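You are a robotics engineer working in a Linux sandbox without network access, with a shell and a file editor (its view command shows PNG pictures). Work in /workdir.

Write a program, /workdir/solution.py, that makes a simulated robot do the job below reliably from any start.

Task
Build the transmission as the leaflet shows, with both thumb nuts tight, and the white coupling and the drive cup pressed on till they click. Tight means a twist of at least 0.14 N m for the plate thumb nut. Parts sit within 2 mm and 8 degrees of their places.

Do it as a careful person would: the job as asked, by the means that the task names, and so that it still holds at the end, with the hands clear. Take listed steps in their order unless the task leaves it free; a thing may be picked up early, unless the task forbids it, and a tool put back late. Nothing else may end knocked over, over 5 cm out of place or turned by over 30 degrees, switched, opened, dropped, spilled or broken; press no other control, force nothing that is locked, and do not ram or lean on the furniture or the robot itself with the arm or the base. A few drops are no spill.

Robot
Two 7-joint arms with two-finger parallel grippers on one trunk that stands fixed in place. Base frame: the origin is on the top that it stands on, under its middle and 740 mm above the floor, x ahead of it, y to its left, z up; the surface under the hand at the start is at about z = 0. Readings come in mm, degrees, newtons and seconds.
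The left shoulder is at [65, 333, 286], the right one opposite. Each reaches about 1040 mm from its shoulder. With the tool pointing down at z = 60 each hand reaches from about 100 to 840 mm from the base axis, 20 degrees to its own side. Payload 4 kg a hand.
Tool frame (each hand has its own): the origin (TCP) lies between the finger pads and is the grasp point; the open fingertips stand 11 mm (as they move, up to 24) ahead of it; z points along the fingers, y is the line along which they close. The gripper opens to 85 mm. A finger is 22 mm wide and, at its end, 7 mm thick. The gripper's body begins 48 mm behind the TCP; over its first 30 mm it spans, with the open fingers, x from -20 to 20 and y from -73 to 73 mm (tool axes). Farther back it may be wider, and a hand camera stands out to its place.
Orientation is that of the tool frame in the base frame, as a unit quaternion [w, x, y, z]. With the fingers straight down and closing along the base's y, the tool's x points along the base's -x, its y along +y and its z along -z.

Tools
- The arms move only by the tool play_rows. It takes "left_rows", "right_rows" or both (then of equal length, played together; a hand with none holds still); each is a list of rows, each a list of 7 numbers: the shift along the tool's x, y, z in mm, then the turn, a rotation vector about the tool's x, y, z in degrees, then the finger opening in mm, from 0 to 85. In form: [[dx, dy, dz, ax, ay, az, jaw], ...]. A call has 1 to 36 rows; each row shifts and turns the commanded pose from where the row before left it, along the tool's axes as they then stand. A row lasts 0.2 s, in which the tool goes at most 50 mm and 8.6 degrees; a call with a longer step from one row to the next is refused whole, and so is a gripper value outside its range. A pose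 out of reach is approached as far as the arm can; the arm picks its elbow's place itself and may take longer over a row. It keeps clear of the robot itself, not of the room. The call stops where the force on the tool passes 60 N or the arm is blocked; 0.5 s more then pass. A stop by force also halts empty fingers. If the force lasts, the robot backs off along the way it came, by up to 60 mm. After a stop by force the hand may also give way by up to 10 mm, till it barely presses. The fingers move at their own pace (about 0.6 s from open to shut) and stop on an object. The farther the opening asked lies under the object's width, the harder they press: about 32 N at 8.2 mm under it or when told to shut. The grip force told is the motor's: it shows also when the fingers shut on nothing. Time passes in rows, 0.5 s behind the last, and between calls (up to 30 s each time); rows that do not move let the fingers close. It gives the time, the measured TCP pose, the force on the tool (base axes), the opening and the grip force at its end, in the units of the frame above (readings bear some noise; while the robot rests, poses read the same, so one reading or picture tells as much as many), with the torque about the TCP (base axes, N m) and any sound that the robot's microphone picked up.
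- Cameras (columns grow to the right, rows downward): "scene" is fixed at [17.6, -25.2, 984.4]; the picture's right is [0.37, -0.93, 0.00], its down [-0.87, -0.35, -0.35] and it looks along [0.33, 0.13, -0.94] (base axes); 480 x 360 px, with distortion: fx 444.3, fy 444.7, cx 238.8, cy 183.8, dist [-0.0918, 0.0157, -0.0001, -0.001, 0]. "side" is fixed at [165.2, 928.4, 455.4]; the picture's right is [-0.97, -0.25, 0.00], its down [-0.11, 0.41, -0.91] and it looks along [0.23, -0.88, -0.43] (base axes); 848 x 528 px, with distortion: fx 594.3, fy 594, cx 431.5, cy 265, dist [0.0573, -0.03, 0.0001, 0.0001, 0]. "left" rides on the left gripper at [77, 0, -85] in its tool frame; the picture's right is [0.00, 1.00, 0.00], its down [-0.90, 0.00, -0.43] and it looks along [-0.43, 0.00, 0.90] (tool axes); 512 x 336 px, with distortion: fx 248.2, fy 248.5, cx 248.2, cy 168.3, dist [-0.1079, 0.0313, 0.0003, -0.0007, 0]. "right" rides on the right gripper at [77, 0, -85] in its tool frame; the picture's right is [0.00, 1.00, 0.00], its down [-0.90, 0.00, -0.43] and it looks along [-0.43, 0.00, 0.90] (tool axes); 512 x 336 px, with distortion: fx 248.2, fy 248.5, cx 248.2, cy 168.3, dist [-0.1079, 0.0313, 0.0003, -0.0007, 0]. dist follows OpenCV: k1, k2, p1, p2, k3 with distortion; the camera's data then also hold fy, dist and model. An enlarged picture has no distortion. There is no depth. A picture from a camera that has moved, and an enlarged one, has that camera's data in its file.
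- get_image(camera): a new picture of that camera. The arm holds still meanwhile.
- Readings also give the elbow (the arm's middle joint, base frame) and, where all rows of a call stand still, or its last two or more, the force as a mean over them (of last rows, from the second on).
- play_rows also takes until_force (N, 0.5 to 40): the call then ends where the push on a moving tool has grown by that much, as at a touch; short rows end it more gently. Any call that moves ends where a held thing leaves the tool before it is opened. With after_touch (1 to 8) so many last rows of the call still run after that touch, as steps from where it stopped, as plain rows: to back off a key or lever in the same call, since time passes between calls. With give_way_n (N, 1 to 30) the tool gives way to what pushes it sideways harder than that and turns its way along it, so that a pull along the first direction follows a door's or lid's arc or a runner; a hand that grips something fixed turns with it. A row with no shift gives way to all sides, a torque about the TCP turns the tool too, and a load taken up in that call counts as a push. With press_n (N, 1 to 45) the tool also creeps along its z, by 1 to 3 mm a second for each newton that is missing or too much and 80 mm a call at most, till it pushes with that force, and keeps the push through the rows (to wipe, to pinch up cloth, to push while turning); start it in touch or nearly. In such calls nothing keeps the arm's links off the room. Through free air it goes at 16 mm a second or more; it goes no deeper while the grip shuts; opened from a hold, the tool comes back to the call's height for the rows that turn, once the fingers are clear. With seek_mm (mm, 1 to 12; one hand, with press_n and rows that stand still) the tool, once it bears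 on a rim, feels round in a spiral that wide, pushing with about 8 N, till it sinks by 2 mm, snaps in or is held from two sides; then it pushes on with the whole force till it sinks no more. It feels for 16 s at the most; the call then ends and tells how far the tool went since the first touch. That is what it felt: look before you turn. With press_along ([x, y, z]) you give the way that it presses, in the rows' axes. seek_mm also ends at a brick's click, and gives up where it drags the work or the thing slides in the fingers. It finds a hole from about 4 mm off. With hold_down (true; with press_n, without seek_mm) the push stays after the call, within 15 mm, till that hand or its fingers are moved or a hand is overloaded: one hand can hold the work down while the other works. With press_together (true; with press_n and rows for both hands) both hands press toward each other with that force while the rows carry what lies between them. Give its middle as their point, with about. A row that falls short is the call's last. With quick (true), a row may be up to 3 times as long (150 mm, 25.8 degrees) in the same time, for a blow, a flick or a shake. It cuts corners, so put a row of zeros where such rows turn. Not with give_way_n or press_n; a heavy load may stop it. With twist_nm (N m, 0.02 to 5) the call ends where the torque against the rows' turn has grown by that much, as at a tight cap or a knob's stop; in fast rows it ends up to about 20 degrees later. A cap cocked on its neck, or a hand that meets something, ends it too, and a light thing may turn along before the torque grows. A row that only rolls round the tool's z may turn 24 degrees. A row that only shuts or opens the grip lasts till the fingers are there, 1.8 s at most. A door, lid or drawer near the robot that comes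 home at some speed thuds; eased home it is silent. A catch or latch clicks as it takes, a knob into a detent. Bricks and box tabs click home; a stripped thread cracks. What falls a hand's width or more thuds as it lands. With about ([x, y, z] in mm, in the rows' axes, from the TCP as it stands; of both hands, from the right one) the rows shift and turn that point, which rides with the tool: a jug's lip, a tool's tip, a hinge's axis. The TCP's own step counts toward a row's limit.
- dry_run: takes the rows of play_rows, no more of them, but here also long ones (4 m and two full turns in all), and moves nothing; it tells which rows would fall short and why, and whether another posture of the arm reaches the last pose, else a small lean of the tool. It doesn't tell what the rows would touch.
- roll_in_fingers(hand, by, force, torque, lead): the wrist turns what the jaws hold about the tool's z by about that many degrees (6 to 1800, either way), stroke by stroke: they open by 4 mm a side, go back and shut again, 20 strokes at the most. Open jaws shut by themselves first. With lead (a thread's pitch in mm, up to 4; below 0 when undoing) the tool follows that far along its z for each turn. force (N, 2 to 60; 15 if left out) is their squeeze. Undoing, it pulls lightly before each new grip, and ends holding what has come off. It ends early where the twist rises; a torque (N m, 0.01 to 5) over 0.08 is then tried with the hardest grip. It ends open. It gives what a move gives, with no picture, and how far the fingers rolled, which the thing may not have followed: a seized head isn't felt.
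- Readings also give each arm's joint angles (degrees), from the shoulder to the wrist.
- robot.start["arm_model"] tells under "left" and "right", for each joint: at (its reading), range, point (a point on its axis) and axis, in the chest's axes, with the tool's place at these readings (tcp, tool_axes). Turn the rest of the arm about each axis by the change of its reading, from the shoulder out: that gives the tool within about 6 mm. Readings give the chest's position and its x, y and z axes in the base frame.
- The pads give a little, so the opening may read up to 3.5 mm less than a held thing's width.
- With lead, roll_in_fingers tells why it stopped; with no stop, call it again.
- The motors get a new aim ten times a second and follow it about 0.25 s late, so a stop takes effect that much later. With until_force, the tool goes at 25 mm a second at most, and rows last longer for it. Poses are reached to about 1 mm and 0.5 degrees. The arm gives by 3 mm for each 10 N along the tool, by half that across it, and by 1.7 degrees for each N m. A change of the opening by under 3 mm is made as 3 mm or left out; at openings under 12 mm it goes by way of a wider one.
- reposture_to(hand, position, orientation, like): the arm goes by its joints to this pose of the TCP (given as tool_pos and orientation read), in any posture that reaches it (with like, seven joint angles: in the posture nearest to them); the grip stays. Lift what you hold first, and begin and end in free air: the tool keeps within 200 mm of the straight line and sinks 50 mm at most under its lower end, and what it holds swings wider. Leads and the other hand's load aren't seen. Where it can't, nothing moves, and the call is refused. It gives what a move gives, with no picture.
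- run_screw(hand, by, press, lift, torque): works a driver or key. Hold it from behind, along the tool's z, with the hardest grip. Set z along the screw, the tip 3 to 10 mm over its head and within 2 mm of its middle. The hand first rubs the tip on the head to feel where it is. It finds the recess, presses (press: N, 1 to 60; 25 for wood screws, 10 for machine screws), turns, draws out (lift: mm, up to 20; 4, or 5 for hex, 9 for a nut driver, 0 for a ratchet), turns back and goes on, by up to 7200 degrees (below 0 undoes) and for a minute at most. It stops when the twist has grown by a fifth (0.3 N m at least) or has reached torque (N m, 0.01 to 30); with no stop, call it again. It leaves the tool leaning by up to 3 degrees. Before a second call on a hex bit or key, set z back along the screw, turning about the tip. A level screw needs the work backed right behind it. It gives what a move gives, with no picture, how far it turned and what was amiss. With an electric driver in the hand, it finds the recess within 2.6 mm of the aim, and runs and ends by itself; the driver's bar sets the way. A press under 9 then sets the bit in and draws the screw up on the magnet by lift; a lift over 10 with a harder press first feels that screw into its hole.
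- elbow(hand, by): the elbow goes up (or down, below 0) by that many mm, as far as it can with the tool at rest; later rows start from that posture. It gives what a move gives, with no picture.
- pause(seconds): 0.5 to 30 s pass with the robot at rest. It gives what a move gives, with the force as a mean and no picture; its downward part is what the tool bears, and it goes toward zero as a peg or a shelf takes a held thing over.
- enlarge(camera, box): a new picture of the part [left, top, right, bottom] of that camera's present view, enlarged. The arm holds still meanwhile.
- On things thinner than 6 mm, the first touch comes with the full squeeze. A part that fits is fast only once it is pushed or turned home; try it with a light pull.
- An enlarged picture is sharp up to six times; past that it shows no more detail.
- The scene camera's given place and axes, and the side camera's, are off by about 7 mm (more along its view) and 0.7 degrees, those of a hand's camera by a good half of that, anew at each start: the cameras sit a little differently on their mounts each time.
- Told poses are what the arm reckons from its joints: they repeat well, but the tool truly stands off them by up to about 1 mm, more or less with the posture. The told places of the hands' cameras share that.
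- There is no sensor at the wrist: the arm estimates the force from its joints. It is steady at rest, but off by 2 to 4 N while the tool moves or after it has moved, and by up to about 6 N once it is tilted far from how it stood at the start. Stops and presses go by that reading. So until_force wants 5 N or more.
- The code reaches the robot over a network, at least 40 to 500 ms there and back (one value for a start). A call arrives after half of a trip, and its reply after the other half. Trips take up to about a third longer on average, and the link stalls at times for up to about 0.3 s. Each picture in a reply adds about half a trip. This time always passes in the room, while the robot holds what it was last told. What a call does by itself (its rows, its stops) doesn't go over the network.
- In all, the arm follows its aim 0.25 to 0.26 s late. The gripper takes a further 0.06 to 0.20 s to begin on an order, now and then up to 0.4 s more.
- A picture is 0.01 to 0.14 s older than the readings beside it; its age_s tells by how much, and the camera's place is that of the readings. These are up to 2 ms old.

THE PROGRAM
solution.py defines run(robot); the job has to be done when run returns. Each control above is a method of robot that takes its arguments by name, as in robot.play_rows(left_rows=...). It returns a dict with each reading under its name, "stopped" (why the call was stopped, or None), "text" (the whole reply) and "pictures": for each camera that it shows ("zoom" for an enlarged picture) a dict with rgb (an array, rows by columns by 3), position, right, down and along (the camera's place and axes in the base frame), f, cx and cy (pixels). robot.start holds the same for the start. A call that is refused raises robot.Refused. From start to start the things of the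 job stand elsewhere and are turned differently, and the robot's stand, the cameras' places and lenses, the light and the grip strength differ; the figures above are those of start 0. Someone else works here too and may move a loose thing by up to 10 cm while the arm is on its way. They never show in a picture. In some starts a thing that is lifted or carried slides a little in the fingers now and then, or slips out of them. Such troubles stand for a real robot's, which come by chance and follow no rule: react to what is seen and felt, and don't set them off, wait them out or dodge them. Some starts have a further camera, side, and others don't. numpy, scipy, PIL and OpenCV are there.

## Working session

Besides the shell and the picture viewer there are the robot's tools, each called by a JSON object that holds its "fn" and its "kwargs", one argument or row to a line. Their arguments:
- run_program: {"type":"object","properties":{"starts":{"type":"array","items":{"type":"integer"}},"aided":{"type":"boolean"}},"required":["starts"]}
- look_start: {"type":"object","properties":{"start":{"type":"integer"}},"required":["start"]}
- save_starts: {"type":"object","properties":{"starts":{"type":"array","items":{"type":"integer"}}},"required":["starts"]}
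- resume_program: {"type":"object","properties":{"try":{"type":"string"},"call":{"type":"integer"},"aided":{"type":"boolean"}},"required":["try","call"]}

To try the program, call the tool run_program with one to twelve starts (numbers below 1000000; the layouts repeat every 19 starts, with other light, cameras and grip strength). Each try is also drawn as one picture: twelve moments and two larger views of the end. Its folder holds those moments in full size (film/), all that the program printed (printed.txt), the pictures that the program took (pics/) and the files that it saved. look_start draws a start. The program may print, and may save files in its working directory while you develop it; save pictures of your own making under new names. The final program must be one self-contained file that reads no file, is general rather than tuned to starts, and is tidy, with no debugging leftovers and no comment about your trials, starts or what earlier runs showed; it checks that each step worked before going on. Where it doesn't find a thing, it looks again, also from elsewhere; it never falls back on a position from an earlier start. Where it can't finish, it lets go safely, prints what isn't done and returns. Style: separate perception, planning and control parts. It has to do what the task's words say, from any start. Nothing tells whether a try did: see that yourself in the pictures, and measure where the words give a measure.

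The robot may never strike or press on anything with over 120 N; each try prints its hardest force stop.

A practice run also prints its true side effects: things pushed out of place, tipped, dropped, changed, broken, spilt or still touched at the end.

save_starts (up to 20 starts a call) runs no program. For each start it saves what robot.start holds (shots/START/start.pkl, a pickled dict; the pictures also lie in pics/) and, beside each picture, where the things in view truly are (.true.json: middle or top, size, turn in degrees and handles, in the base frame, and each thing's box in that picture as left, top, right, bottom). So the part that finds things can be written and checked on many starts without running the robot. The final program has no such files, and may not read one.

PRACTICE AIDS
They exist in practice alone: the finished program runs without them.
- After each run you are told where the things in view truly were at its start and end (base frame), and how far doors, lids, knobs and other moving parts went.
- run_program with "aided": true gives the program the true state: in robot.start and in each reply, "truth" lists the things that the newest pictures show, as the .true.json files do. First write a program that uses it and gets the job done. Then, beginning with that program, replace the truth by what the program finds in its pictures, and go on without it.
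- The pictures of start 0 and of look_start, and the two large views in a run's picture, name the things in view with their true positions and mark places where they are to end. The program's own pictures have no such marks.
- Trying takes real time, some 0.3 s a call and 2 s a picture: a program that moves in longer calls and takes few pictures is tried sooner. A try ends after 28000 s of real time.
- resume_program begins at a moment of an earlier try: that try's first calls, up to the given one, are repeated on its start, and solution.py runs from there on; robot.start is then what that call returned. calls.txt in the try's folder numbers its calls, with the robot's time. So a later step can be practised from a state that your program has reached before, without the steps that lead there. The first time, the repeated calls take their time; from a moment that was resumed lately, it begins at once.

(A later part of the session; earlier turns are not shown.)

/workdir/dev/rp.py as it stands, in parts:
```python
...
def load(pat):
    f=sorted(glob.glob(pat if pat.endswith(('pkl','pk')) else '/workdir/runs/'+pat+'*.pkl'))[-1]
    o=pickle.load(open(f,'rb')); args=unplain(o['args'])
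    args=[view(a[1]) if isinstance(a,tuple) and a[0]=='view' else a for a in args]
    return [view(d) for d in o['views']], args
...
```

```bash
cd /workdir; grep -c "leant" runs/02[189]_start*/log.txt | grep -v ":0"; python3 - <<'E'
import pickle,glob,numpy as np
for d in sorted(glob.glob('runs/029_start*'))+sorted(glob.glob('runs/028_start*')):
    f=sorted(glob.glob(d+'/state*.pkl'))[0]
    s=pickle.load(open(f,'rb'))
    def find(o):
        if isinstance(o,tuple) and o and isinstance(o[0],str) and o[0]=='scene': return o[1]
        if isinstance(o,dict): o=list(o.values())
        if isinstance(o,(list,tuple)):
            for x in o:
                r=find(x)
                if r: return r
    sc=find(s); print(d,sc['left'],sc['right'],sc['far'], np.round(sc['leaflet'][3][:3,3]), np.round(sc['base'][:3,3]))
E
sed -n '690,716p' runs/029_start129/log.txt | cut -c1-420; tail -25 runs/029_start129/printed.txt | cut -c1-400
```

```text
runs/029_start129/log.txt:15
runs/029_start124 640.0 -570.0 650.0 [496.  29.   0.] [339.  34.  -0.]
runs/029_start125 590.0 -618.0 650.0 [492.  16.   0.] [339. -15.   0.]
runs/029_start126 542.0 -670.0 644.0 [427. -68.   0.] [293. -48.  -0.]
runs/029_start127 676.0 -522.0 640.0 [512.  76.   0.] [322.  90.  -0.]
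runs/029_start128 490.0 -682.0 646.0 [ 503. -140.    0.] [ 365. -113.   -0.]
runs/029_start129 674.0 -620.0 644.0 [490. -13.   0.] [328. -12.  -0.]
runs/029_start130 540.0 -670.0 644.0 [485. -75.   0.] [322. -64.  -0.]
runs/029_start131 588.0 -620.0 642.0 [512. -10.   0.] [334.  -8.   0.]
runs/029_start132 640.0 -570.0 656.0 [433.  47.   0.] [300.  33.  -0.]
runs/029_start133 688.0 -522.0 644.0 [490.  98.   0.] [335.  82.  -0.]
runs/029_start134 640.0 -572.0 646.0 [474.  18.   0.] [360.  40.  -0.]
runs/029_start135 638.0 -570.0 640.0 [450.  17.   0.] [285.  24.  -0.]
runs/028_start112 588.0 -620.0 650.0 [512. -13.   0.] [333.  -9.  -0.]
runs/028_start113 640.0 -572.0 650.0 [431.  47.   0.] [299.  34.  -0.]
runs/028_start114 682.0 -522.0 642.0 [488.  96.   0.] [334.  82.  -0.]
runs/028_start115 640.0 -570.0 644.0 [476.  19.   0.] [361.  41.  -0.]
runs/028_start116 640.0 -572.0 656.0 [449.  18.   0.] [283.  24.   0.]
runs/028_start117 686.0 -472.0 648.0 [444. 129.   0.] [304. 123.   0.]
runs/028_start118 640.0 -570.0 646.0 [437.  17.   0.] [283.  27.   0.]
runs/028_start119 588.0 -622.0 646.0 [500. -32.   0.] [319. -12.  -0.]
runs/028_start120 640.0 -570.0 650.0 [491.  56.   0.] [317.  45.   0.]
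runs/028_start121 540.0 -668.0 644.0 [432. -73.   0.] [284. -79.  -0.]
runs/028_start122 638.0 -570.0 644.0 [454.  22.   0.] [289.  33.  -0.]
runs/028_start123 588.0 -620.0 648.0 [488.  19.   0.] [341.  -1.  -0.]
1864 t4731.3 reposture_to right   {} -> [ 489.3 -509.5  235.5] F[ 0.  -0.8  1.1] M[ 0.01 -0.01 -0.09] w85.3 {'head pan, tilt': [-0.2, 66.1], 'hardest press of base, trunk or arm so far': '53 N', 'stops so far': '4, the hardest at 61 N'}
1869 t4736.9 reposture_to right   {} -> [ 481.9 -501.5  236.3] F[ 0.1 -1.2 -0.2] M[ 0.19  0.01 -0.13] w85.3 {'head pan, tilt': [-0.2, 66.1], 'hardest press of base, trunk or arm so far': '53 N', 'stops so far': '4, the hardest at 61 N'}
1874 t4751.7 reposture_to right   {} -> [ 402.1 -346.9  295. ] F[ 0.8 -0.6 -0.8] M[ 0.13  0.19 -0.15] w85.3 {'head pan, tilt': [-0.2, 66.1], 'hardest press of base, trunk or arm so far': '53 N', 'stops so far': '4, the hardest at 61 N'}
1875 t4753.9 play_rows right [ -10.29 -179.84   59.69   -0.07    0.05    0.02] 85.0 {} -> [ 473.7 -512.4  235.8] F[ 0.4 -1.   0.3] M[-0.04  0.07 -0.12] w85.3 {'head pan, tilt': [-0.2, 66.1], 'hardest press of base, trunk or arm so far': '53 N', 'stops so far': '4, the hardest at 61 N'}
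1880 t4785.5 play_rows right [0. 0. 0. 0. 0. 0.] 85.0 {} -> [ 473.7 -511.9  236. ] F[ 0.4 -1.1  0.4] M[-0.03  0.08 -0.14] w85.3 {'head pan, tilt': [-0.2, 66.1], 'hardest press of base, trunk or arm so far': '53 N', 'stops so far': '4, the hardest at 61 N'}
1881 t4791.4 reposture_to right   {} -> [ 314.2 -168.7  170.8] F[ 0.6 -0.3  0.8] M[ 0.08  0.09 -0.05] w85.3 {'head pan, tilt': [-0.2, 66.1], 'hardest press of base, trunk or arm so far': '53 N', 'stops so far': '4, the hardest at 61 N'}
1883 t4796.2 reposture_to right   {} -> [ 278.6 -211.   170.5] F[ 0.9 -0.3 -0.5] M[ 0.17  0.2  -0.19] w85.3 {'head pan, tilt': [-0.2, 66.1], 'hardest press of base, trunk or arm so far': '53 N', 'stops so far': '4, the hardest at 61 N'}
1885 t4804.5 reposture_to right   {} -> [ 278.6 -126.1  170.5] F[ 0.1 -1.6 -0.8] M[ 0.18 -0.14 -0.05] w85.3 {'head pan, tilt': [-0.2, 66.1], 'hardest press of base, trunk or arm so far': '53 N', 'stops so far': '4, the hardest at 61 N'}
1887 t4813.5 play_rows right [0. 0. 0. 0. 0. 0.] 85.0 {} -> [ 278.5 -126.1  170.6] F[ 0.2 -1.6 -0.8] M[ 0.18 -0.14 -0.05] w85.3 {'head pan, tilt': [-0.2, 66.1], 'hardest press of base, trunk or arm so far': '53 N', 'stops so far': '4, the hardest at 61 N'}
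1888 t4816.4 reposture_to right   {} -> [ 489.7 -290.   235.4] F[ 1.  -1.1 -0.1] M[ 0.09  0.29 -0.3 ] w85.3 {'head pan, tilt': [-0.2, 66.1], 'hardest press of base, trunk or arm so far': '53 N', 'stops so far': '4, the hardest at 61 N'}
1893 t4822.0 reposture_to right   {} -> [ 482.3 -297.2  235.5] F[-0.1 -1.4 -0.2] M[ 0.15  0.08 -0.1 ] w85.3 {'head pan, tilt': [-0.2, 66.1], 'hardest press of base, trunk or arm so far': '53 N', 'stops so far': '4, the hardest at 61 N'}
1898 t4831.5 reposture_to right   {} -> [ 482.2 -281.6  236. ] F[-0.2 -2.8 -0.4] M[ 0.33 -0.12 -0.15] w85.3 {'head pan, tilt': [-0.2, 66.1], 'hardest press of base, trunk or arm so far': '53 N', 'stops so far': '4, the hardest at 61 N'}
1903 t4846.8 play_rows right [0. 0. 0. 0. 0. 0.] 85.0 {} -> [ 482.2 -281.5  236. ] F[-0.4 -2.7 -0.4] M[ 0.31 -0.14 -0.14] w85.3 {'head pan, tilt': [-0.2, 66.1], 'hardest press of base, trunk or arm so far': '53 N', 'stops so far': '4, the hardest at 61 N'}
1904 t4851.6 reposture_to right   {} -> [ 291.8 -311.   169. ] F[-0.2 -0.1 -0.6] M[ 0.14 -0.02 -0.14] w85.3 {'head pan, tilt': [-0.2, 66.1], 'hardest press of base, trunk or arm so far': '53 N', 'stops so far': '4, the hardest at 61 N'}
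1906 t4856.0 reposture_to right   {} -> [ 256.8 -353.3  169.3] F[0.4 0.  0.1] M[ 0.04  0.08 -0.05] w85.3 {'head pan, tilt': [-0.2, 66.1], 'hardest press of base, trunk or arm so far': '53 N', 'stops so far': '4, the hardest at 61 N'}
1908 t4863.9 reposture_to right   {} -> [ 256.2 -268.6  168.9] F[ 0.2  0.1 -0.9] M[ 0.03 -0.03 -0.09] w85.3 {'head pan, tilt': [-0.2, 66.1], 'hardest press of base, trunk or arm so far': '53 N', 'stops so far': '4, the hardest at 61 N'}
1910 t4877.2 play_rows right [0. 0. 0. 0. 0. 0.] 85.0 {} -> [ 256.2 -268.6  168.9] F[ 0.5  0.1 -0.8] M[ 0.03  0.01 -0.1 ] w85.3 {'head pan, tilt': [-0.2, 66.1], 'hardest press of base, trunk or arm so far': '53 N', 'stops so far': '4, the hardest at 61 N'}
1911 t4882.8 reposture_to right   {} -> [ 392.5 -119.4  171.7] F[-0.5 -0.3  0. ] M[-0.12 -0.22  0.01] w85.3 {'head pan, tilt': [-0.2, 66.1], 'hardest press of base, trunk or arm so far': '53 N', 'stops so far': '4, the hardest at 61 N'}
1913 t4887.7 reposture_to right   {} -> [ 357.1 -161.8  171.7] F[ 0.3  0.  -0.2] M[-0.01  0.17 -0.06] w85.3 {'head pan, tilt': [-0.2, 66.1], 'hardest press of base, trunk or arm so far': '53 N', 'stops so far': '4, the hardest at 61 N'}
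1915 t4896.2 reposture_to right   {} -> [357.6 -76.8 171.7] F[ 0.6 -1.6  0.7] M[0.05 0.   0.07] w85.3 {'head pan, tilt': [-0.2, 66.1], 'hardest press of base, trunk or arm so far': '53 N', 'stops so far': '4, the hardest at 61 N'}
1917 t4900.8 play_rows right [0. 0. 0. 0. 0. 0.] 85.0 {} -> [357.5 -76.9 171.8] F[ 0.6 -1.7  0.6] M[0.06 0.   0.06] w85.3 {'head pan, tilt': [-0.2, 66.1], 'hardest press of base, trunk or arm so far': '53 N', 'stops so far': '4, the hardest at 61 N'}
1918 t4905.2 reposture_to right   {} -> [488.8 -69.4 235.6] F[-0.1 -1.2  0. ] M[-0.02  0.14 -0.26] w85.3 {'head pan, tilt': [-0.2, 66.1], 'hardest press of base, trunk or arm so far': '53 N', 'stops so far': '4, the hardest at 61 N'}
1923 t4910.8 reposture_to right   {} -> [482.6 -77.5 235.9] F[ 0.1 -0.1 -0.5] M[-0.15  0.01 -0.26] w85.3 {'head pan, tilt': [-0.2, 66.1], 'hardest press of base, trunk or arm so far': '53 N', 'stops so far': '4, the hardest at 61 N'}
1928 t4920.3 reposture_to right   {} -> [482.6 -61.6 235.5] F[ 0.   0.  -0.9] M[ 0.04  0.15 -0.09] w85.3 {'head pan, tilt': [-0.2, 66.1], 'hardest press of base, trunk or arm so far': '53 N', 'stops so far': '4, the hardest at 61 N'}
1933 t4951.9 play_rows right [0. 0. 0. 0. 0. 0.] 85.0 {} -> [482.6 -61.5 235.4] F[ 0.2  0.  -0.8] M[ 0.04  0.17 -0.09] w85.3 {'head pan, tilt': [-0.2, 66.1], 'hardest press of base, trunk or arm so far': '53 N', 'stops so far': '4, the hardest at 61 N'}
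1934 t4957.5 reposture_to right   {} -> [380.6  27.8 243.4] F[ 1.  -0.9 -0.8] M[ 0.09  0.   -0.13] w85.3 {'head pan, tilt': [-0.2, 66.1], 'hardest press of base, trunk or arm so far': '53 N', 'stops so far': '4, the hardest at 61 N'}
1936 t4962.5 reposture_to right   {} -> [344.5 -14.9 243.5] F[ 0.5 -0.3 -0.5] M[ 0.16  0.19 -0.17] w85.3 {'head pan, tilt': [-0.2, 66.1], 'hardest press of base, trunk or arm so far': '53 N', 'stops so far': '4, the hardest at 61 N'}
[2280 t5826]   base d207 0.2s [327.51 -13.7    0.6 ] lean 0.2 hd -102.1 moved [-0.25 -1.45  1.81] s0.66
[2280 t5826]   over d208 37.3s 12 views; missing ['idler gear'] new 
[2296 t5879]   over d209 20.0s 12 views; missing ['idler gear'] new 
[2314 t5933]   over d210 11.4s 12 views; missing ['idler gear'] new 
[2330 t5972]   over d211 1.4s 12 views; missing ['idler gear'] new 
[2331 t5976]   .. reposture_to   stopped (left hand): the force on the tool passed its limit at 60 N (the readings are from
idler gear: the left arm was stopped: stopped (left hand): the force on the tool passed its limit at 60 N (the readings are from after the stop); the commanded pose is now the measured one
[2374 t6014]   base d212 0.4s [328.13 -12.21  -1.18] lean 0.1 hd -102.2 moved [ 0.63  1.49 -1.78] s0.66
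[2374 t6014]   over d213 87.3s 32 views; missing [] new idler gear [249. 160.  31.] L0 s0.21 ;
[2381 t6064]   again idler gear d214 3.1s None
[2399 t6096]   over d215 8.4s 12 views; missing ['idler gear'] new 
[2415 t6150]   over d216 13.5s 12 views; missing ['idler gear'] new 
[2431 t6196]   base d217 0.3s [327.14 -13.35  -0.15] lean 0.2 hd -101.9 moved [-0.99 -1.14  1.02] s0.60
[2431 t6196]   over d218 35.1s 12 views; missing ['idler gear'] new 
[2447 t6248]   over d219 23.5s 12 views; missing ['idler gear'] new 
[2454 t6298]   again idler gear d220 4.0s None
[2471 t6324]   over d221 18.1s 12 views; missing [] new idler gear [450. 586.  16.] L125 s0.21 ;
[2478 t6362]   again idler gear d222 3.2s None
[2494 t6390]   over d223 0.9s 12 views; missing ['idler gear'] new 
[2495 t6394]   .. reposture_to   stopped (left hand): the force on the tool passed its limit at 62 N (the readings are from
idler gear: the left arm was stopped: stopped (left hand): the force on the tool passed its limit at 62 N (the readings are from after the stop); the commanded pose is now the measured one
Giving up: the idler gear can't be fitted
Not done: idler gear, large gear, sleeve at the motor end, sleeve at the axle end, upper plate, upper motor bearing, upper idler bearing, upper axle bearing, thumb nut at the motor end, thumb nut at the axle end, drive cup, coupling
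                                                                                                                                                                                                                                                                                                                                                                                                                
TROUBLES 16 ['202:idler gear:the idler gear has been moved', '231:idler gear:the fingers did not get hold of the idler gear', '451:idler gear:the fingers did not get hold of the idler gear', '532:idler gear:the idler gear has been moved', '713:idler gear:the left arm was stopped: stopped (left hand): the force on the tool p', '883:idler gear:the fingers did not get hold of the idler gear', '957:id
```

```bash
cd /workdir; ls runs/029_start129/film; ls runs/029_start129/pics | head -5;  ls runs/029_start129/pics | wc -l; ls runs/029_start129/pics | grep -E "^0?(69|70|71)" | head -40
```

```text
00_0s.png
01_95s.png
02_251s.png
03_524s.png
04_1101s.png
05_1544s.png
06_2194s.png
07_3074s.png
08_4210s.png
09_4920s.png
10_5763s.png
11_6402s.png
000_left.json
000_left.png
000_right.json
000_right.png
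000_scene.json
3202
069_zoom.json
069_zoom.png
690_zoom.json
690_zoom.png
691_zoom.json
691_zoom.png
693_zoom.json
693_zoom.png
694_zoom.json
694_zoom.png
695_zoom.json
695_zoom.png
696_zoom.json
696_zoom.png
699_zoom.json
699_zoom.png
700_zoom.json
700_zoom.png
701_zoom.json
701_zoom.png
702_zoom.json
702_zoom.png
704_zoom.json
704_zoom.png
705_zoom.json
705_zoom.png
706_zoom.json
706_zoom.png
707_zoom.json
707_zoom.png
709_zoom.json
709_zoom.png
710_zoom.json
710_zoom.png
711_zoom.json
711_zoom.png
712_zoom.json
712_zoom.png
716_zoom.json
716_zoom.png
```

```bash
cd /workdir; grep -E "^(22[0-9]|23[0-3]) " runs/029_start129/log.txt | cut -c1-260; python3 - <<'E'
import cv2,numpy as np,glob
ims=[cv2.imread(glob.glob(f'/workdir/runs/029_start129/{n}*.jpg')[0]) for n in ('d039','d040')]
ims+= [cv2.imread(glob.glob(f'/workdir/runs/029_start132/{n}*.jpg')[0]) for n in ('d017','d113')]
W=1536
ims=[np.pad(i[:,:W],((0,0),(0,max(0,W-i.shape[1])),(0,0))) for i in ims]
top=ims[0].copy(); top[:,1024:]=ims[1][:,:512]
cv2.imwrite('/tmp/v.png',np.vstack([top,ims[2],ims[3]]))
E
grep -n "def leaflet_stand" -A12 src/*.py; sed -n '150,215p' runs/029_start132/printed.txt | cut -c1-170
```

```text
220 t366.6 reposture_to left   {} -> [467.2 250.1 157.4] F[-0.1  0.1  0.8] M[0.07 0.   0.07] w23.2 {'head pan, tilt': [-0.2, 66.1]}
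222 t369.0 play_rows left [-26.35 106.28  10.54  -0.01   0.06  -0.05] 23.5 {} -> [577.1 250.5 158.8] F[-0.8  2.  -1. ] M[-0.1  -0.3  -0.02] w23.2 {'head pan, tilt': [-0.2, 66.1]}
224 t372.9 play_rows left [ 2.98 -6.48  0.24 -4.72 -4.54  2.1 ] 23.5 {} -> [570.2 251.2 156.3] F[1.2 0.2 0.5] M[ 0.1   0.07 -0.01] w23.2 {'head pan, tilt': [-0.2, 66.1]}
225 t374.3 play_rows left [33.43 -6.67 66.87 -0.04 -0.03  0.05] 23.5 {} -> [570.3 251.6  80.8] F[-0.1  0.6 -0.3] M[ 0.06 -0.03 -0.01] w23.2 {'head pan, tilt': [-0.2, 66.1]}
227 t376.4 play_rows left [10.64 -2.41 21.12 -0.53 -0.09  0.22] 23.5 {'until_force': 6.0} -> [570.1 251.5  57.1] F[ 2.   0.2 -1.1] M[ 0.06  0.2  -0.12] w23.2 {'head pan, tilt': [-0.2, 66.1]}
228 t377.6 play_rows left [0. 0. 0. 0. 0. 0.] 0.0 {} -> [569.9 251.6  57.2] F[ 1.7  1.1 -2.4] M[-0.2   0.07 -0.17] w0.0 {'head pan, tilt': [-0.2, 66.1]}
229 t378.7 play_rows left [0. 0. 0. 0. 0. 0.] 23.5 {} -> [569.9 251.6  57.2] F[ 1.8  1.  -2.3] M[-0.18  0.09 -0.18] w24.0 {'head pan, tilt': [-0.2, 66.1]}
230 t379.5 play_rows left [0. 0. 0. 0. 0. 0.] 23.5 {} -> [569.9 251.6  57.2] F[ 1.8  1.  -2.4] M[-0.18  0.09 -0.17] w24.0 {'head pan, tilt': [-0.2, 66.1]}
231 t381.3 play_rows left [-30.49   6.68 -60.75  -0.    -0.     0.  ] 23.5 {} -> [569.5 251.5 125.5] F[-0.7  0.5 -0.6] M[-0.03 -0.22  0.1 ] w24.0 {'head pan, tilt': [-0.2, 66.1]}
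232 t382.7 play_rows left [0. 0. 0. 0. 0. 0.] 85.0 {} -> [569.6 251.6 125.5] F[-0.4  0.6 -0.5] M[-0.04 -0.2   0.09] w85.3 {'head pan, tilt': [-0.2, 66.1]}
233 t383.6 play_rows left [0. 0. 0. 0. 0. 0.] 85.0 {} -> [569.6 251.6 125.6] F[-0.6  0.5 -0.4] M[-0.02 -0.21  0.1 ] w85.3 {'head pan, tilt': [-0.2, 66.1]}
src/b_kit.py:156:def leaflet_stand(foot, width):
src/b_kit.py-157-    """The leaning leaflet and the room behind it, from the middle of its front edge."""
src/b_kit.py-158-    return box((0, -width / 2, -20), (250, width / 2, 305), foot @ turn("y", 25))
src/b_kit.py-159-
src/b_kit.py-160-
src/b_kit.py-161-COLUMNS = {hand: Solid(Shape(cylinders=[(0, 0, 49, 0, 200), (0, 0, 64, 200, 345)]), shift(60, y))
src/b_kit.py-162-           for hand, y in (("left", 330), ("right", -330))}
src/b_kit.py-163-MAST = [post(52, 0, 85, shift()), box((-110, -28, 80), (77, 28, 108)), post(22, 0, 1000, shift(z=105) @ turn("y", -14))]
src/b_kit.py-164-TOOL_DOWN = turn("y", 180)
src/b_kit.py-165-FULL_OPENING, PAD_HALF_WIDTH, PAD_LENGTH, WRIST_LENGTH = 85.0, 11.0, 37.5, 310.0
src/b_kit.py-166-
src/b_kit.py-167-
src/b_kit.py-168-def fingertip(opening):
upper idler bearing: the bearing lies otherwise than it seemed
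[698 t1644]   again bearing d115 1.8s None
[741 t1695]   base d116 0.3s [300.08  33.52   0.15] lean 0.0 hd -89.5 moved [ 0.94 -0.23 -0.03] s0.62
[741 t1695]   over d117 36.4s 32 views; missing ['bearing'] new bearing [247. 218.  18.] L87 s0.22 ;
[748 t1745]   again bearing d118 1.9s None
[766 t1784]   over d119 4.4s 12 views; missing ['bearing'] new 
[782 t1843]   over d120 10.1s 12 views; missing ['bearing'] new 
[795 t1887]   over d121 8.7s 8 views; missing ['bearing'] new 
[808 t1929]   over d122 13.0s 8 views; missing ['bearing'] new 
[816 t1978]   again bearing d123 2.3s None
[823 t2001]   again bearing d124 2.3s None
[839 t2029]   over d125 7.0s 12 views; missing ['bearing'] new 
[857 t2080]   over d126 11.7s 12 views; missing ['bearing'] new 
[873 t2129]   over d127 16.7s 12 views; missing ['bearing'] new 
[889 t2188]   base d128 0.2s [298.75  33.95   0.3 ] lean 0.0 hd -89.5 moved [-1.33  0.43  0.15] s0.78
[889 t2188]   over d129 10.8s 12 views; missing ['bearing'] new bearing [242. 217.  18.] L87 s0.40 ;
[896 t2224]   again bearing d130 1.9s None
[903 t2257]   again bearing d131 1.9s None
[919 t2284]   over d132 5.9s 12 views; missing ['bearing'] new 
[936 t2323]   over d133 6.1s 12 views; missing ['bearing'] new bearing [244. 197.  11.] L0 s0.38 ;
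[950 t2365]   over d134 4.5s 8 views; missing ['bearing'] new 
[968 t2406]   base d135 0.1s [298.12  34.2    0.77] lean 0.0 hd -89.2 moved [-0.63  0.25  0.46] s0.73
[968 t2406]   over d136 2.4s 12 views; missing ['bearing'] new 
[985 t2435]   over d137 10.7s 12 views; missing ['bearing'] new 
upper idler bearing: no bearing is in sight
[1029 t2505]   base d138 0.3s [299.36  33.67   0.18] lean 0.0 hd -90.4 moved [ 1.24 -0.53 -0.58] s0.56
[1029 t2505]   over d139 33.4s 32 views; missing ['bearing'] new bearing [246. 208.  11.] L0 s0.20 ;
[1036 t2558]   again bearing d140 1.9s None
[1054 t2594]   over d141 4.4s 12 views; missing ['bearing'] new 
[1070 t2654]   over d142 10.8s 12 views; missing ['bearing'] new 
[1083 t2698]   over d143 7.9s 8 views; missing ['bearing'] new 
[1096 t2738]   over d144 12.1s 8 views; missing ['bearing'] new 
[1104 t2791]   again bearing d145 2.1s None
[1120 t2818]   over d146 3.6s 12 views; missing ['bearing'] new 
[1138 t2863]   over d147 10.7s 12 views; missing ['bearing'] new 
[1154 t2911]   over d148 15.0s 12 views; missing ['bearing'] new 
[1170 t2968]   base d149 0.2s [298.65  33.92   0.15] lean 0.0 hd -89.5 moved [-0.71  0.25 -0.04] s0.74
[1170 t2968]   over d150 9.4s 12 views; missing ['bearing'] new 
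[1186 t3012]   over d151 7.9s 12 views; missing ['bearing'] new 
[1203 t3056]   over d152 6.7s 12 views; missing ['bearing'] new bearing [244. 197.  11.] L0 s0.36 ;
[1217 t3098]   over d153 3.4s 8 views; missing ['bearing'] new 
[1235 t3137]   base d154 0.1s [297.87  34.12   0.77] lean 0.0 hd -89.5 moved [-0.78  0.2   0.62] s0.82
[1235 t3137]   over d155 2.2s 12 views; missing ['bearing'] new 
[1252 t3166]   over d156 9.7s 12 views; missing ['bearing'] new 
Giving up: no bearing is in sight
Not done: upper idler bearing, upper axle bearing, thumb nut at the motor end, thumb nut at the axle end, drive cup, coupling
                                                                                                                                                                          
TROUBLES 7 ['120:lower idler bearing:the right arm was stopped: stopped (right hand): the held thing left t', "531:upper plate:the upper plate can't be gripped where it s
```

View /tmp/v.png

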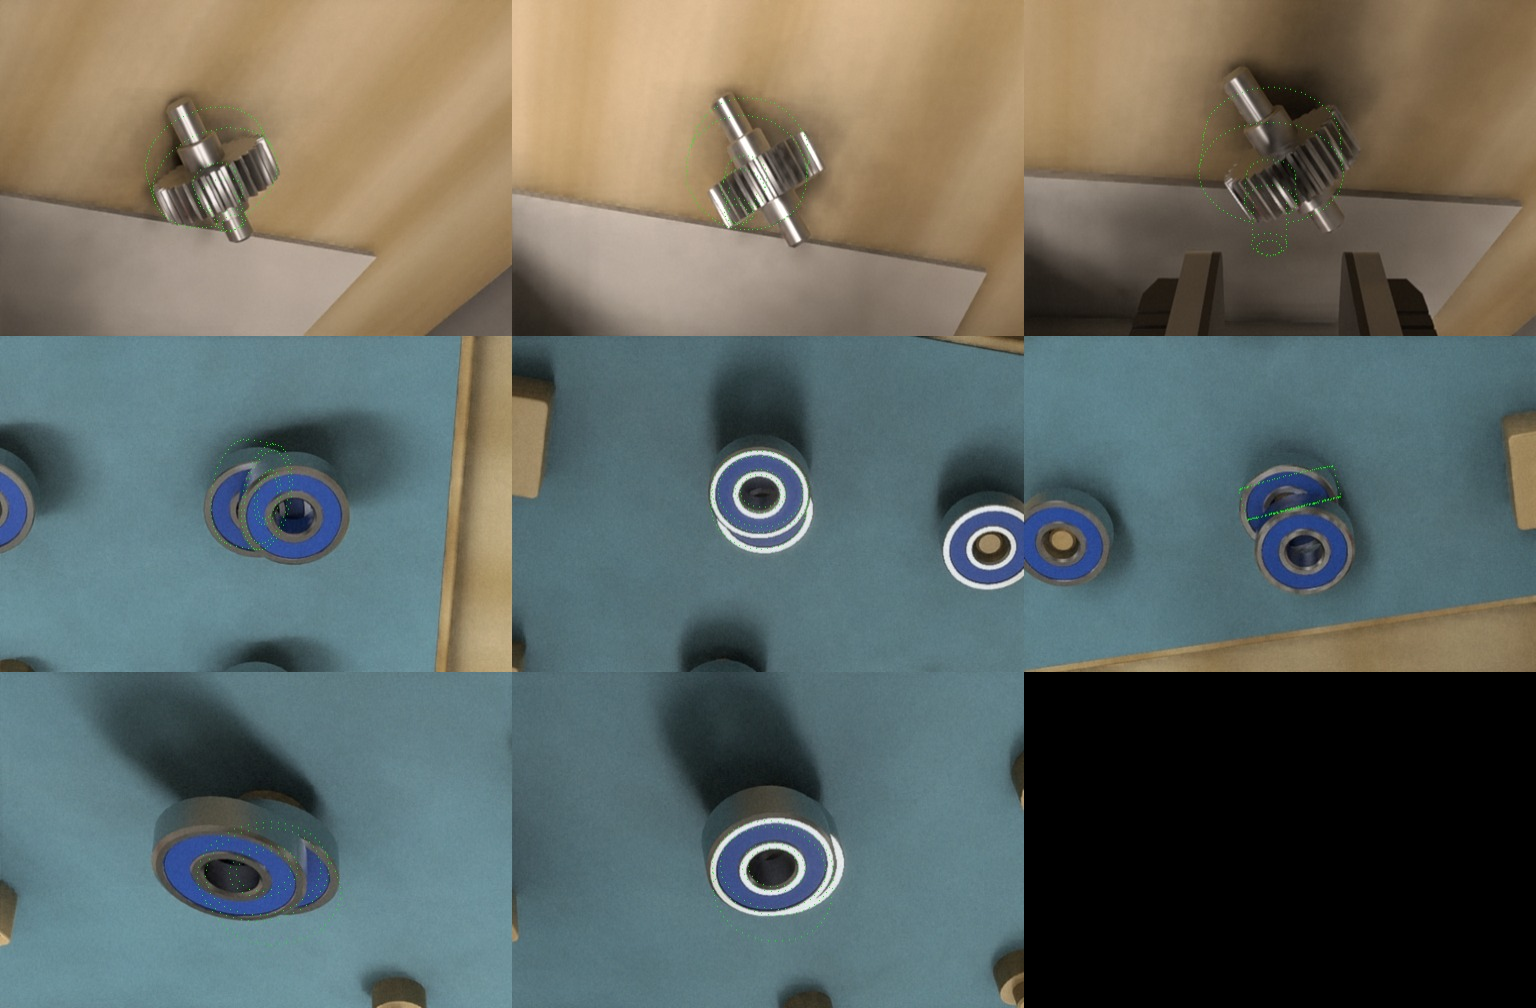

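```bash
cd /workdir; sed -n '/^def find_plate/,$p' src/d_scene.py | sed -n '18,330p'; ls dev
```

```text
    return best


def red_evidence(view, scene, place):
    """A map of the distance from red in a view, and the rays to the red near a place that the base's isn't."""
    red = view.colours == Colour.RED
    spots = view.on_level(np.argwhere(red[::9, ::9])[:, ::-1] * 9, LOWER_TOP - PLATE_THICKNESS / 2)
    lower = Solid(PLATE.shape, scene.base @ shift(z=LOWER_TOP - PLATE_THICKNESS))
    spots = spots[(lower.distance(spots) > 6) & (np.linalg.norm((spots - place)[:, :2], axis=1) < 140)]
    distances = cv2.distanceTransform(np.uint8(~red), cv2.DIST_L2, 3) * view.grain(place)
    return distances, unit(spots[view.shows(spots, scene.fixtures())] - view.eye)


def cover_red(start, views, evidence):
    """The plate's pose near a start in which it lies on red in all views, and covers what red is unexplained."""
    face, middle = grid(span(80, 16), (-22, 22), [PLATE_THICKNESS / 2]), PLATE.shape.middle

    def residuals(step):
        pose, found = start @ twist(step), []
        for view, (distances, rays) in zip(views, evidence):
            eye, ways = apply(inverse(pose), view.eye), rays @ pose[:3, :3]
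            hits = eye + ways * (middle[2] - eye[2]) / ways[:, 2:]
            pixels = view.project(apply(pose, face))
            found += [ndimage.map_coordinates(distances, pixels.T[::-1], float, order=1),
                      np.maximum(PLATE.shape.distance(hits), 0) / 3]
        return np.concatenate(found)

    return start @ twist(optimize.least_squares(residuals, np.zeros(6), x_scale=10, loss="soft_l1", max_nfev=30).x)


def seek_fallen_plate(views, scene):
    """Poses of the upper plate as it may lie askew on other things."""
    hiders = scene.fixtures() + scene.assembly()
    for level in (15, 45, 75):
        for cells in red_patches(Overhead(views, scene.fixtures(), level)):
            rough, place = shift(z=level) @ rectangle(cells)[0], cells.mean(0)
            chosen = [view for view in views if view.shows(cells[::20]).mean() > 0.2]
            evidence = [red_evidence(view, scene, place) for view in chosen]
            if sum(len(rays) for _, rays in evidence) < 30:
                continue
            pose = cover_red(rough, chosen, evidence)
            for start in (pose, pose @ turn("z", 180)):
                found = fit(PLATE.shape, start, chosen, (9, 9, 9, 9, 5, 5), hiders, (5, 4, 3, 2, 1.5, 1))
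                yield part_at(PLATE, found, agreement(PLATE.shape, found, chosen, hiders, 1))


def colour_match(kind, pose, views, hiders, crowded):
    """How well a part's silhouette holds its colours and, unless it is crowded, stands out from the table."""
    if kind is PLATE:
        return 1.0
    fitting, own, apart = [], [], []
    for view in views:
        covered = view.silhouette(kind.shape, pose)
        size = 2 * max(1, round(1.2 / view.grain(pose[:3, 3]))) + 1
        grown = cv2.dilate(covered, np.ones((size, size)))
        inside = view.colours[covered > 0]
        outside = view.colours[cv2.dilate(grown, np.ones((size, size))) > grown]
        if len(inside) > 50 and len(outside):
            fitting.append(np.isin(inside, (*kind.colours, Colour.GLARE)).mean())
            own.append((inside == kind.colours[0]).mean() + 0.4 * (inside == Colour.GLARE).mean())
            apart.append(max(np.isin(outside, (Colour.WOOD, Colour.MAT, Colour.RED)).mean(), 0.7 * crowded))
    if not own:
        return 0.0
    if kind is BEARING:
        proof = seal_proof(pose, np.zeros((1, 3)), views, hiders)[0]
    else:
        proof = min(0.6 + 1.6 * max(own), 1)
    return np.mean(fitting) * proof * (0.3 + 0.7 * np.mean(apart))


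def doubles(part, other):
    """Whether a guess is so near a known part of its kind that it may be a second reading of that one."""
    x, y, z = part.middle - other.middle
    return other.shape is part.shape and math.hypot(x, y) < 7 + 0.8 * abs(z) and abs(z) < 25


def rated(kind, pose, views, scene, hiders):
    """A guess with its score: by edges, by colours and by how usual such a pose is."""
    part, room = part_at(kind, pose), gap(apply(pose, kind.shape.edges[::3, :3]), hiders)
    usual = 1 if lean(pose) < 10 else 0.85 if lean(pose) < 150 else 0.75
    if kind is BEARING and pose[2, 3] < PEG_SHOULDER - 3.5:
        usual *= 0.85
    if room < -5 or gap(part.middle[None], scene.leads) < 5:
        usual *= 0.5
    for other in hiders:
        if doubles(part, other):
            usual *= 0.4 * (other.distance(part.middle) > 2.5)
    usual *= 0.7 ** scene.refuted(part)
    colours = colour_match(kind, pose, views, hiders, room < 6 or scene.on_assembly(part))
    part.score = usual * colours * agreement(kind.shape, pose, views, hiders) / kind.crisp
    return part


def best_of(parts):
    return max(parts, key=lambda part: part.score)


def seek_upright(kind, cells, views, scene, hiders):
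    """The best upright pose of a kind with its axis through one of the cells."""
    middle, found = cells.mean(0) * (1, 1, 0), []
    levels = {*scene.floor(middle + grid(span(12, 6), span(12, 6), [0])), *[PEG_SHOULDER] * (kind is BEARING)}
    for level in levels:
        pose = search(kind.shape, [shift(*middle[:2], level)], cells * (1, 1, 0) - middle, views, 1.2, hiders)
        pose = fit(kind.shape, pose, views, (3, 3, 0.3, 0.2, 0.2, 1), hiders, (2, 1.5, 1, 0.7))
        found.append(rated(kind, pose, views, scene, hiders))
    return best_of(found)


def seek_fallen(kind, cells, views, scene, hiders, anyhow=False):
    """The best pose of a kind that rests with its middle over one of the cells: in one of its
    usual leans, or anyhow, as it may when it has dropped onto other things."""
    middle, found, reach = cells.mean(0) * (1, 1, 0), [], 110
    offsets = cells[:, :2] - middle[:2]
    ground = scene.relief(middle + grid(span(reach, 1), span(reach, 1), [0])).reshape(2 * reach + 1, -1)
    for tilt in range(0, 91 if kind.reversible else 181, 15) if anyhow else kind.rests:
        poses, shifts = [], []
        for way in range(0, 360, 15 if tilt % 180 else 360):
            pose = turn("z", way) @ turn("y", tilt) @ shift(*-kind.shape.middle)
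            rims = apply(pose, kind.shape.edges[::3, :3])
            i, j = np.clip(np.round(offsets[:, None] + rims[:, :2]).astype(int) + reach, 0, 2 * reach).T
            heights = (ground[i, j].T - rims[:, 2]).max(1)
            usual = np.median(heights)
            poses.append(shift(*middle[:2], usual) @ pose)
            shifts.append(np.vstack([np.c_[offsets, heights - usual + rise] for rise in (0, 5)[:1 + anyhow]]))
        pose = search(kind.shape, poses, shifts, views[:2 + anyhow], 1.5, () if anyhow else hiders)
        spread = (3, 3, 3, 1, 10, 10) if anyhow else (3, 3, 0.3, 1, 3, 10)
        pose = fit(kind.shape, pose, views, spread, hiders, (3, 2.5, 2, 1.5, 1.2, 1, 0.7),
                   axes=spun_like(np.eye(4), pose @ turn("y", -tilt)) if tilt % 180 else np.eye(4))
        found.append(rated(kind, pose, views, scene, hiders))
        found[-1].score *= 0.9 ** anyhow
    return best_of(found)


def patches(scene, views, hiders):
    """The patches of cells that may be parts. Steel mirrors the table, so that only a sleeve's top shows."""
    found = []
    for level in (14, 34):
        chart = Overhead(views, hiders, level)
        leads = np.zeros(chart.seen.shape, bool)
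        for lead in scene.leads:
            leads |= lead.distance(chart.cells * (1, 1, 0)) < 0
        for cells in chart.blobs(chart.strange(scene) & ~leads, 6, 90):
            known = any(np.linalg.norm(other[:, :2] - cells[:, :2].mean(0), axis=1).min() < 5 for other in found)
            if rectangle(cells)[1] < 130 and not known:
                found.append(cells)
    around = grid((-8, 0, 8), (-8, 0, 8), [0])
    return [np.unique((cells[:, None] + around).reshape(-1, 3), axis=0) for cells in found]


def seal_patches(scene, views, most=6):
    """Patches of cells round blue that no known bearing or lead accounts for, the clearest first."""
    known, spots = [part for part in scene.loose + scene.assembly() if part.kind is BEARING] + scene.leads, []
    for view in views:
        mask = cv2.morphologyEx(view.bluish, cv2.MORPH_CLOSE, np.ones((5, 5)))
        _, _, measures, middles = cv2.connectedComponentsWithStats(mask)
        for (_, _, width, height, area), middle in zip(measures[1:], middles[1:]):
            if area > 20:
                ray = np.array([view.on_level(middle, z) for z in range(90, 0, -2)])
                spot = ray[np.argmax(ray[:, 2] - scene.relief(ray) < 8)]
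                small, grain = max(width, height) * view.grain(spot) < 30, view.grain(spot)
                open_table = scene.holds(spot) and view.shows(spot[None], scene.fixtures())[0]
                if small and open_table and gap(ray[ray[:, 2] > spot[2] - 14], known) > 2:
                    spots.append((area * grain ** 2, spot))
    chosen = []
    for _, spot in sorted(spots, key=lambda entry: -entry[0]):
        chosen += [spot] * all(math.dist(spot, other) > 8 for other in chosen)
    return [spot + grid(span(10, CELL), span(10, CELL), [0]) for spot in chosen[:most]]


def assembly_tiles(scene):
    """Patches of cells that cover the assembly and its near surroundings."""
    tile = grid(span(24, CELL), span(26, CELL), [0])
    return [apply(scene.base, tile + (x, y, 35)) for x in span(96, 48) for y in (-26, 26)]


def guess_parts(kinds, cells, views, scene, hiders, anyhow):
    """Poses of the kinds that could account for a patch of cells."""
    kinds = [kind for kind in kinds if anyhow or colour_share((kind.colours[0], Colour.GLARE), cells, views) > 0.02]
    guesses = [seek_fallen(kind, cells, views, scene, hiders, True) if anyhow else
               seek_upright(kind, cells, views, scene, hiders) for kind in kinds]
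    if not anyhow and all(part.score < SURE for part in guesses):
        guesses += [seek_fallen(kind, cells, views, scene, hiders) for kind in kinds]
    return guesses


def find_round_parts(scene, views, least, anyhow=False):
    """Adds the small parts that are missing from the scene, as far as the views show them with a least score."""
    tried = {}
    while kinds := [kind for kind in ROUND_KINDS if scene.missing(kind)]:
        hiders, guesses = scene.fixtures() + scene.assembly() + scene.loose, []
        places = patches(scene, views, hiders)
        if anyhow:
            places += seal_patches(scene, views) if BEARING in kinds else []
            places += assembly_tiles(scene) if kinds != [BEARING] else []
        for cells in places:
            near = [solid for solid in hiders if solid.distance(cells).min() < 60]
            chosen, key = views_of(cells.mean(0), views, [] if anyhow else near), (cells.tobytes(), len(near))
            if chosen and key not in tried:
                tried[key] = guess_parts(kinds, cells, chosen, scene, near, anyhow)
            guesses += tried.get(key, [])
        added = []
        for part in sorted(guesses, key=lambda part: -part.score):
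            clear = gap(part.middle[None], scene.loose) > 3 and gap(part.middle[None], scene.assembly()[1:]) > 0.5
            clear = clear and not any(doubles(part, other) for other in added)
            if scene.missing(part.kind) and clear and part.score > max(least, 0.6 * added[0].score if added else 0):
                part.unsure = anyhow or part.score < FAIR or lean(part.pose) > 10
                scene.loose.append(part)
                added.append(part)
        if not added:
            break


def find_in_empty_slots(scene, views):
    """Adds missing parts that seem to have dropped into an empty slot of their kind."""
    for slot in scene.slots:
        seat = slot.part(scene.base)
        vacant = scene.missing(slot.kind) and not (slot.filled or scene.refuted(seat))
        if vacant and (chosen := views_of(seat.middle, views)):
            found = find_in_slot(slot, chosen, scene)
            found.unsure = True
            scene.loose += [found] * bool(found.score > slot.kind.evident)


def read_clutter(scene, views):
    """Whatever else stands on the mats or the table: holders and pegs."""
    chart = Overhead(views, scene.fixtures() + scene.assembly() + scene.loose + scene.leads)
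    odd = chart.blobs(on_mats(scene, chart) & (chart.shares[Colour.WOOD] > 0.3), 2, 8)
    odd += chart.blobs(chart.strange(scene), 6, 150)
    clutter = [slab(cells, 0, CLUTTER_TOP) for cells in odd]
    for part in scene.loose:
        raised = abs(part.pose[2, 3] - PEG_SHOULDER) < 2.5 and lean(part.pose) < 10 and not scene.on_assembly(part)
        if raised and part.kind is BEARING:
            clutter.append(post(5, -10, BEARING.height - 0.5, part.pose))
        if raised and part.kind is PLATE:
            clutter += [post(6, -10, 20, part.pose @ shift(x)) for x in STUDS]
    return clutter


def stays(part, views, scene):
    """Whether the views bear a known part out where it was."""
    if part.unsure or part.kind is PLATE:
        return False
    chosen, hiders = views_of(part.middle, views, scene.fixtures()), neighbours(part, scene)
    pose = search(part.shape, [part.pose], grid(span(3, 1), span(3, 1), [0]), chosen, 1.2, hiders)
    pose = fit(part.shape, pose, chosen, (2, 2, 1, 0.3, 0.3, 0.5), hiders, (1.5, 1, 0.7))
    return agreement(part.shape, pose, chosen, hiders) > SURE * part.kind.crisp


def look_over(scene, views, anyhow=False):
    """Brings the scene up to date where the views show it. Parts may lie anyhow once one has dropped."""
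    def unseen(solid):
        return len(views_of(solid.middle, views, scene.fixtures())) < 2

    scene.loose = [part for part in scene.loose if unseen(part) or stays(part, views, scene)]
    if scene.missing(PLATE):
        plate = find_plate(PLATE, views, scene, scene.fixtures() + scene.assembly())
        if anyhow and not (plate and plate.score > 0.7):
            plate = max(filter(None, (plate, *seek_fallen_plate(views, scene))), key=lambda p: p.score, default=None)
        scene.loose += [plate] if plate and plate.score > FAIR else []
    if anyhow:
        find_in_empty_slots(scene, views)
        find_round_parts(scene, views, 0.35)
        find_round_parts(scene, views, FAIR, anyhow=True)
    find_round_parts(scene, views, LIKELY)
    scene.clutter = [*filter(unseen, scene.clutter), *read_clutter(scene, views)]


# ======================================================================================
# Perception: close looks
# ======================================================================================

def sunk(part, scene):
    """How far a part seems to be under the level that it rests on."""
    rims = apply(part.pose, part.shape.edges[:, :3])
    depths = [(scene.relief(rims) - rims[:, 2]).max()]
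    depths += [level - part.pose[2, 3] for kind, level in PEGGED.items() if part.kind is kind and lean(part.pose) < 20]
    return min(depths, key=abs)


def settled(part, views, scene, hiders):
    """A part found roughly, measured finely in close views. They tell its height less well than its rest does."""
    kind, pose = part.kind, part.pose
    tilts = [0.3 if lean(pose) < 2 else 5] * 2
    spin = 3 if kind is PLATE else tilts[0]
    reaches = (2.5, 2) * (kind is PLATE) + (1.5, 1, 0.7, 0.5, 0.4)
    pose = fit(kind.shape, pose, views, (2, 2, 2, *tilts, spin), hiders, reaches)
    found = rated(kind, pose, views, scene, hiders)
    if abs(depth := sunk(found, scene)) < 2.5:
        found.pose = fit(kind.shape, shift(z=0.7 * depth) @ pose, views, (2, 2, 0.01, *tilts, spin), hiders)
    else:
        found.score *= 0.75
    return found


def polished(part, views, scene, hiders):
    """A fallen part, or a better reading of it a little beside. Its coarse outline may fit in several places."""
    pivot, shifts = shift(*part.middle), grid(span(3.5, 0.5), span(3.5, 0.5), span(1.5, 0.75))
    poses = [pivot @ twist((0, 0, 0, *angles)) @ inverse(pivot) @ part.pose for angles in grid(*[span(5, 5)] * 3)]
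    pose = search(part.shape, poses, shifts, views, 0.5, hiders)
    return best_of([part, settled(part_at(part.kind, pose), views, scene, hiders)])


def neighbours(part, scene):
    return [other for other in scene.fixtures() + scene.assembly() + scene.loose
            if other is not part and other.distance(part.middle) < 120]


def right_way_round(part, expected, views, scene, hiders):
    """A squat part, whose ends look much alike, with the end up that its fine edges bear out."""
    kind, guesses = part.kind, [part]
    for start in (expected, part.pose, end_for_end(part.pose, kind)):
        pose = search(kind.shape, [start], grid(span(6, 0.5), span(6, 0.5), span(1, 1)), views, 0.4, hiders)
        guesses.append(settled(part_at(kind, pose), views, scene, hiders))
all_scenes.sh
ba.py
cal_test.py
chart.py
col.py
common.py
corr.pkl
crops.py
d2.py
dbg.py
dims.py
ed.py
emp.py
fit0.py
g1.py
g2.py
g3.py
kin0.py
leaf.py
lib0.py
mc.py
mk.py
mont.py
n1_.py
n2_.py
n3_.py
n4_.py
n5_.py
pl.py
pl2.py
plan_test.py
q1.py
reg.py
rp.py
scene_test.py
show.py
st2.py
stat.py
t1_.py
t2_.py
t3_.py
t_debug.py
t_drop.py
t_survey.py
top.py
x_jit.py
```

```bash
cd /workdir; sed -n '/^def right_way_round/,/^def find_base_again/p' src/d_scene.py | head -90; cat dev/rp.py; grep -n "def relief" -A14 src/d_scene.py; grep -n "def seal_proof" -A16 src/*.py; grep -n "^LIKELY\|^SURE\|FAIR *=\|FAIR," src/*.py | head -3; grep -n "^BEARING" -A5 src/b_kit.py
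```

```text
def right_way_round(part, expected, views, scene, hiders):
    """A squat part, whose ends look much alike, with the end up that its fine edges bear out."""
    kind, guesses = part.kind, [part]
    for start in (expected, part.pose, end_for_end(part.pose, kind)):
        pose = search(kind.shape, [start], grid(span(6, 0.5), span(6, 0.5), span(1, 1)), views, 0.4, hiders)
        guesses.append(settled(part_at(kind, pose), views, scene, hiders))
    proofs = [(on_edges(kind.shape, guess.pose, views, hiders, 0.25) - 0.3).sum() for guess in guesses]
    return guesses[np.argmax(np.where([lean(guess.pose) > 120 for guess in guesses], 0.7, 1) * proofs)]


def find_again(part, views, scene):
    """A loose part as close views show it, or None if it is no longer near its place."""
    kind, hiders = part.kind, neighbours(part, scene)
    poses = [part.pose @ turn("z", a) for a in (span(2, 1) if kind is PLATE else [0])]
    pose = search(kind.shape, poses, grid(span(8, 1), span(8, 1), span(2, 2)), views, 1, hiders)
    found = settled(part_at(kind, pose), views, scene, hiders)
    if kind is not PLATE and (found.score < SURE or lean(pose) > 2):
        cells = part.middle + grid(span(10, 1.5), span(10, 1.5), [0])
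        guesses = [seek_upright(kind, cells, views, scene, hiders), seek_fallen(kind, cells, views, scene, hiders)]
        found = best_of([found] + [settled(guess, views, scene, hiders) for guess in guesses])
        if found.score < 0.35:
            guess = seek_fallen(kind, cells, views, scene, hiders, anyhow=True)
            found = best_of([found, settled(guess, views, scene, hiders)])
        if lean(found.pose) > 10:
            found = polished(found, views, scene, hiders)
    if kind in FASTENED:
        found = right_way_round(found, part.pose, views, scene, hiders)
    return found if found.score > LIKELY else None


def still_there(part, views, last, hiders):
    """Whether the last view shows a part about as well as the earlier ones did, if it can show it at all."""
    if len(last.outline(part.shape, part.pose, hiders)[0]) < 40:
        return True
    return agreement(part.shape, part.pose, [last], hiders) > 0.45 * agreement(part.shape, part.pose, views, hiders)


def find_base_again(views, scene, guesses, doubtful=None):
# replay helpers: load debug pkls
import sys, pickle, glob, os, time
sys.path.insert(0,'/tmp')
_src=''.join(open(f).read() for f in sorted(glob.glob('/workdir/src/*.py')))
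_dbg=open('/workdir/dev/t_debug.py').read()
_dbg=_dbg[_dbg.index('def _plain'):_dbg.index('_keep0 =')]
open('/tmp/sol_all.py','w').write(_src+_dbg.replace('_plain','plain').replace('_unplain','unplain'))
from sol_all import *
import sol_all
np.set_printoptions(precision=2,suppress=True,linewidth=180)
class Cam:
    def __init__(s,d): s.correction,s.wood,s.mount=d['corr'],d['wood'],d['mount']
def view(d):
    t=d['told']; v=View(dict(rgb=cv2.imdecode(d['jpg'],1),f=d['f'],cx=d['centre'][0],cy=d['centre'][1],right=t[:3,0],down=t[:3,1],along=t[:3,2],position=t[:3,3]),Cam(d),unplain(d['blockers']))
    return v
def load(pat):
    f=sorted(glob.glob(pat if pat.endswith(('pkl','pk')) else '/workdir/runs/'+pat+'*.pkl'))[-1]
    o=pickle.load(open(f,'rb')); args=unplain(o['args'])
    args=[view(a[1]) if isinstance(a,tuple) and a[0]=='view' else a for a in args]
    return [view(d) for d in o['views']], args
def draw(v,items,hid=()):
    im=v.rgb.copy()
    for sh,pose,col in items:
        for x,y in v.project(v.outline(sh,pose,hid)[0]): im[int(round(y)),int(round(x))]=col
    return cv2.resize(im,(512,336))
def montage(ims,cols=3,name='/tmp/a.png'):
    ims=list(ims)
    while len(ims)%cols: ims.append(np.zeros_like(ims[0]))
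    cv2.imwrite(name,np.vstack([np.hstack(ims[k:k+cols]) for k in range(0,len(ims),cols)])[...,::-1])
def pp(p): return None if p is None else f'{p.kind.name} {p.middle.round(1)} L{lean(p.pose):.0f} s{p.score:.2f}'
47:    def relief(self, points):
48-        """The height of the table, mat or assembly under points."""
49-        tops = [part.shape.relief(apply(inverse(part.pose), points)) + part.pose[2, 3] for part in self.assembly()]
50-        return np.max([self.floor(points), *tops], 0)
51-
52-    def assembly(self, without=None):
53-        if self.base is None:
54-            return []
55-        return [part_at(BASE, self.base)] + [s.part(self.base) for s in self.slots if s.filled and s is not without]
56-
57-    def covered(self):
58-        return any(slot.filled and slot.kind is PLATE for slot in self.slots)
59-
60-    def on_assembly(self, part):
61-        return self.base is not None and self.relief(part.middle[None])[0] > MAT_TOP
src/c_see.py:247:def seal_proof(pose, shifts, views, hiders):
src/c_see.py-248-    """For each shift of a bearing's pose, a factor that is 1 if some view shows blue where its seal would be."""
src/c_see.py-249-    shares = []
src/c_see.py-250-    for view in views:
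src/c_see.py-251-        face = BEARING.height * (apply(inverse(pose), view.eye)[2] > 0)
src/c_see.py-252-        points = apply(pose, circle(SEAL_RADIUS, face)[:, :3])
src/c_see.py-253-        shown = view.shows(points, hiders)
src/c_see.py-254-        blue = sample(view.bluish, view.project(points + shifts[:, None]), cv2.INTER_NEAREST)
src/c_see.py-255-        shares.append(blue[:, shown].sum(1) / max(shown.sum(), 15))
src/c_see.py-256-    return np.minimum(0.4 + 1.2 * np.max(shares, 0), 1)
src/c_see.py-257-
src/c_see.py-258-
src/c_see.py-259-def search(shape, poses, shifts, views, grain, hiders=()):
src/c_see.py-260-    """Of all the poses, each moved by all the shifts, the one that the edges support best.
src/c_see.py-261-    There may be one table of shifts for all poses or one for each."""
src/c_see.py-262-    best, best_score = poses[0], -1
src/c_see.py-263-    for pose, shifts in zip(poses, np.broadcast_to(shifts, (len(poses), *np.shape(shifts)[-2:]))):
src/d_scene.py:7:SURE, FAIR, LIKELY = 0.45, 0.3, 0.2  # scores of a part that needs no second guess, no close look, or counts at all
src/d_scene.py:492:        find_round_parts(scene, views, FAIR, anyhow=True)
74:BEARING = Kind("bearing", round_shape([(10.95, 0, 7)], [(r, z) for r in (10.82, 9.48, 5.6, 4.46) for z in (0, 7)]),
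75-               7, ((0, 7, 22),), 4.2, 3.1, True, 5, (Colour.BLUE, *STEEL), (30, 90), 0.45, (45,))
76-SMALL_GEAR = Kind("small gear", gear_shape(12.95, 56), 56, ((37, 55, 7.5), (15, 27, 23)), 15,
77-                  colours=BRASS, rests=(63, 90, 105), crisp=0.85)
78-IDLER_GEAR = Kind("idler gear", gear_shape(16.95, 48), 48, ((37, 47, 7.5), (15, 27, 31)), 10,
79-                  colours=STEEL, rests=(52, 90, 119), crisp=0.75)
```

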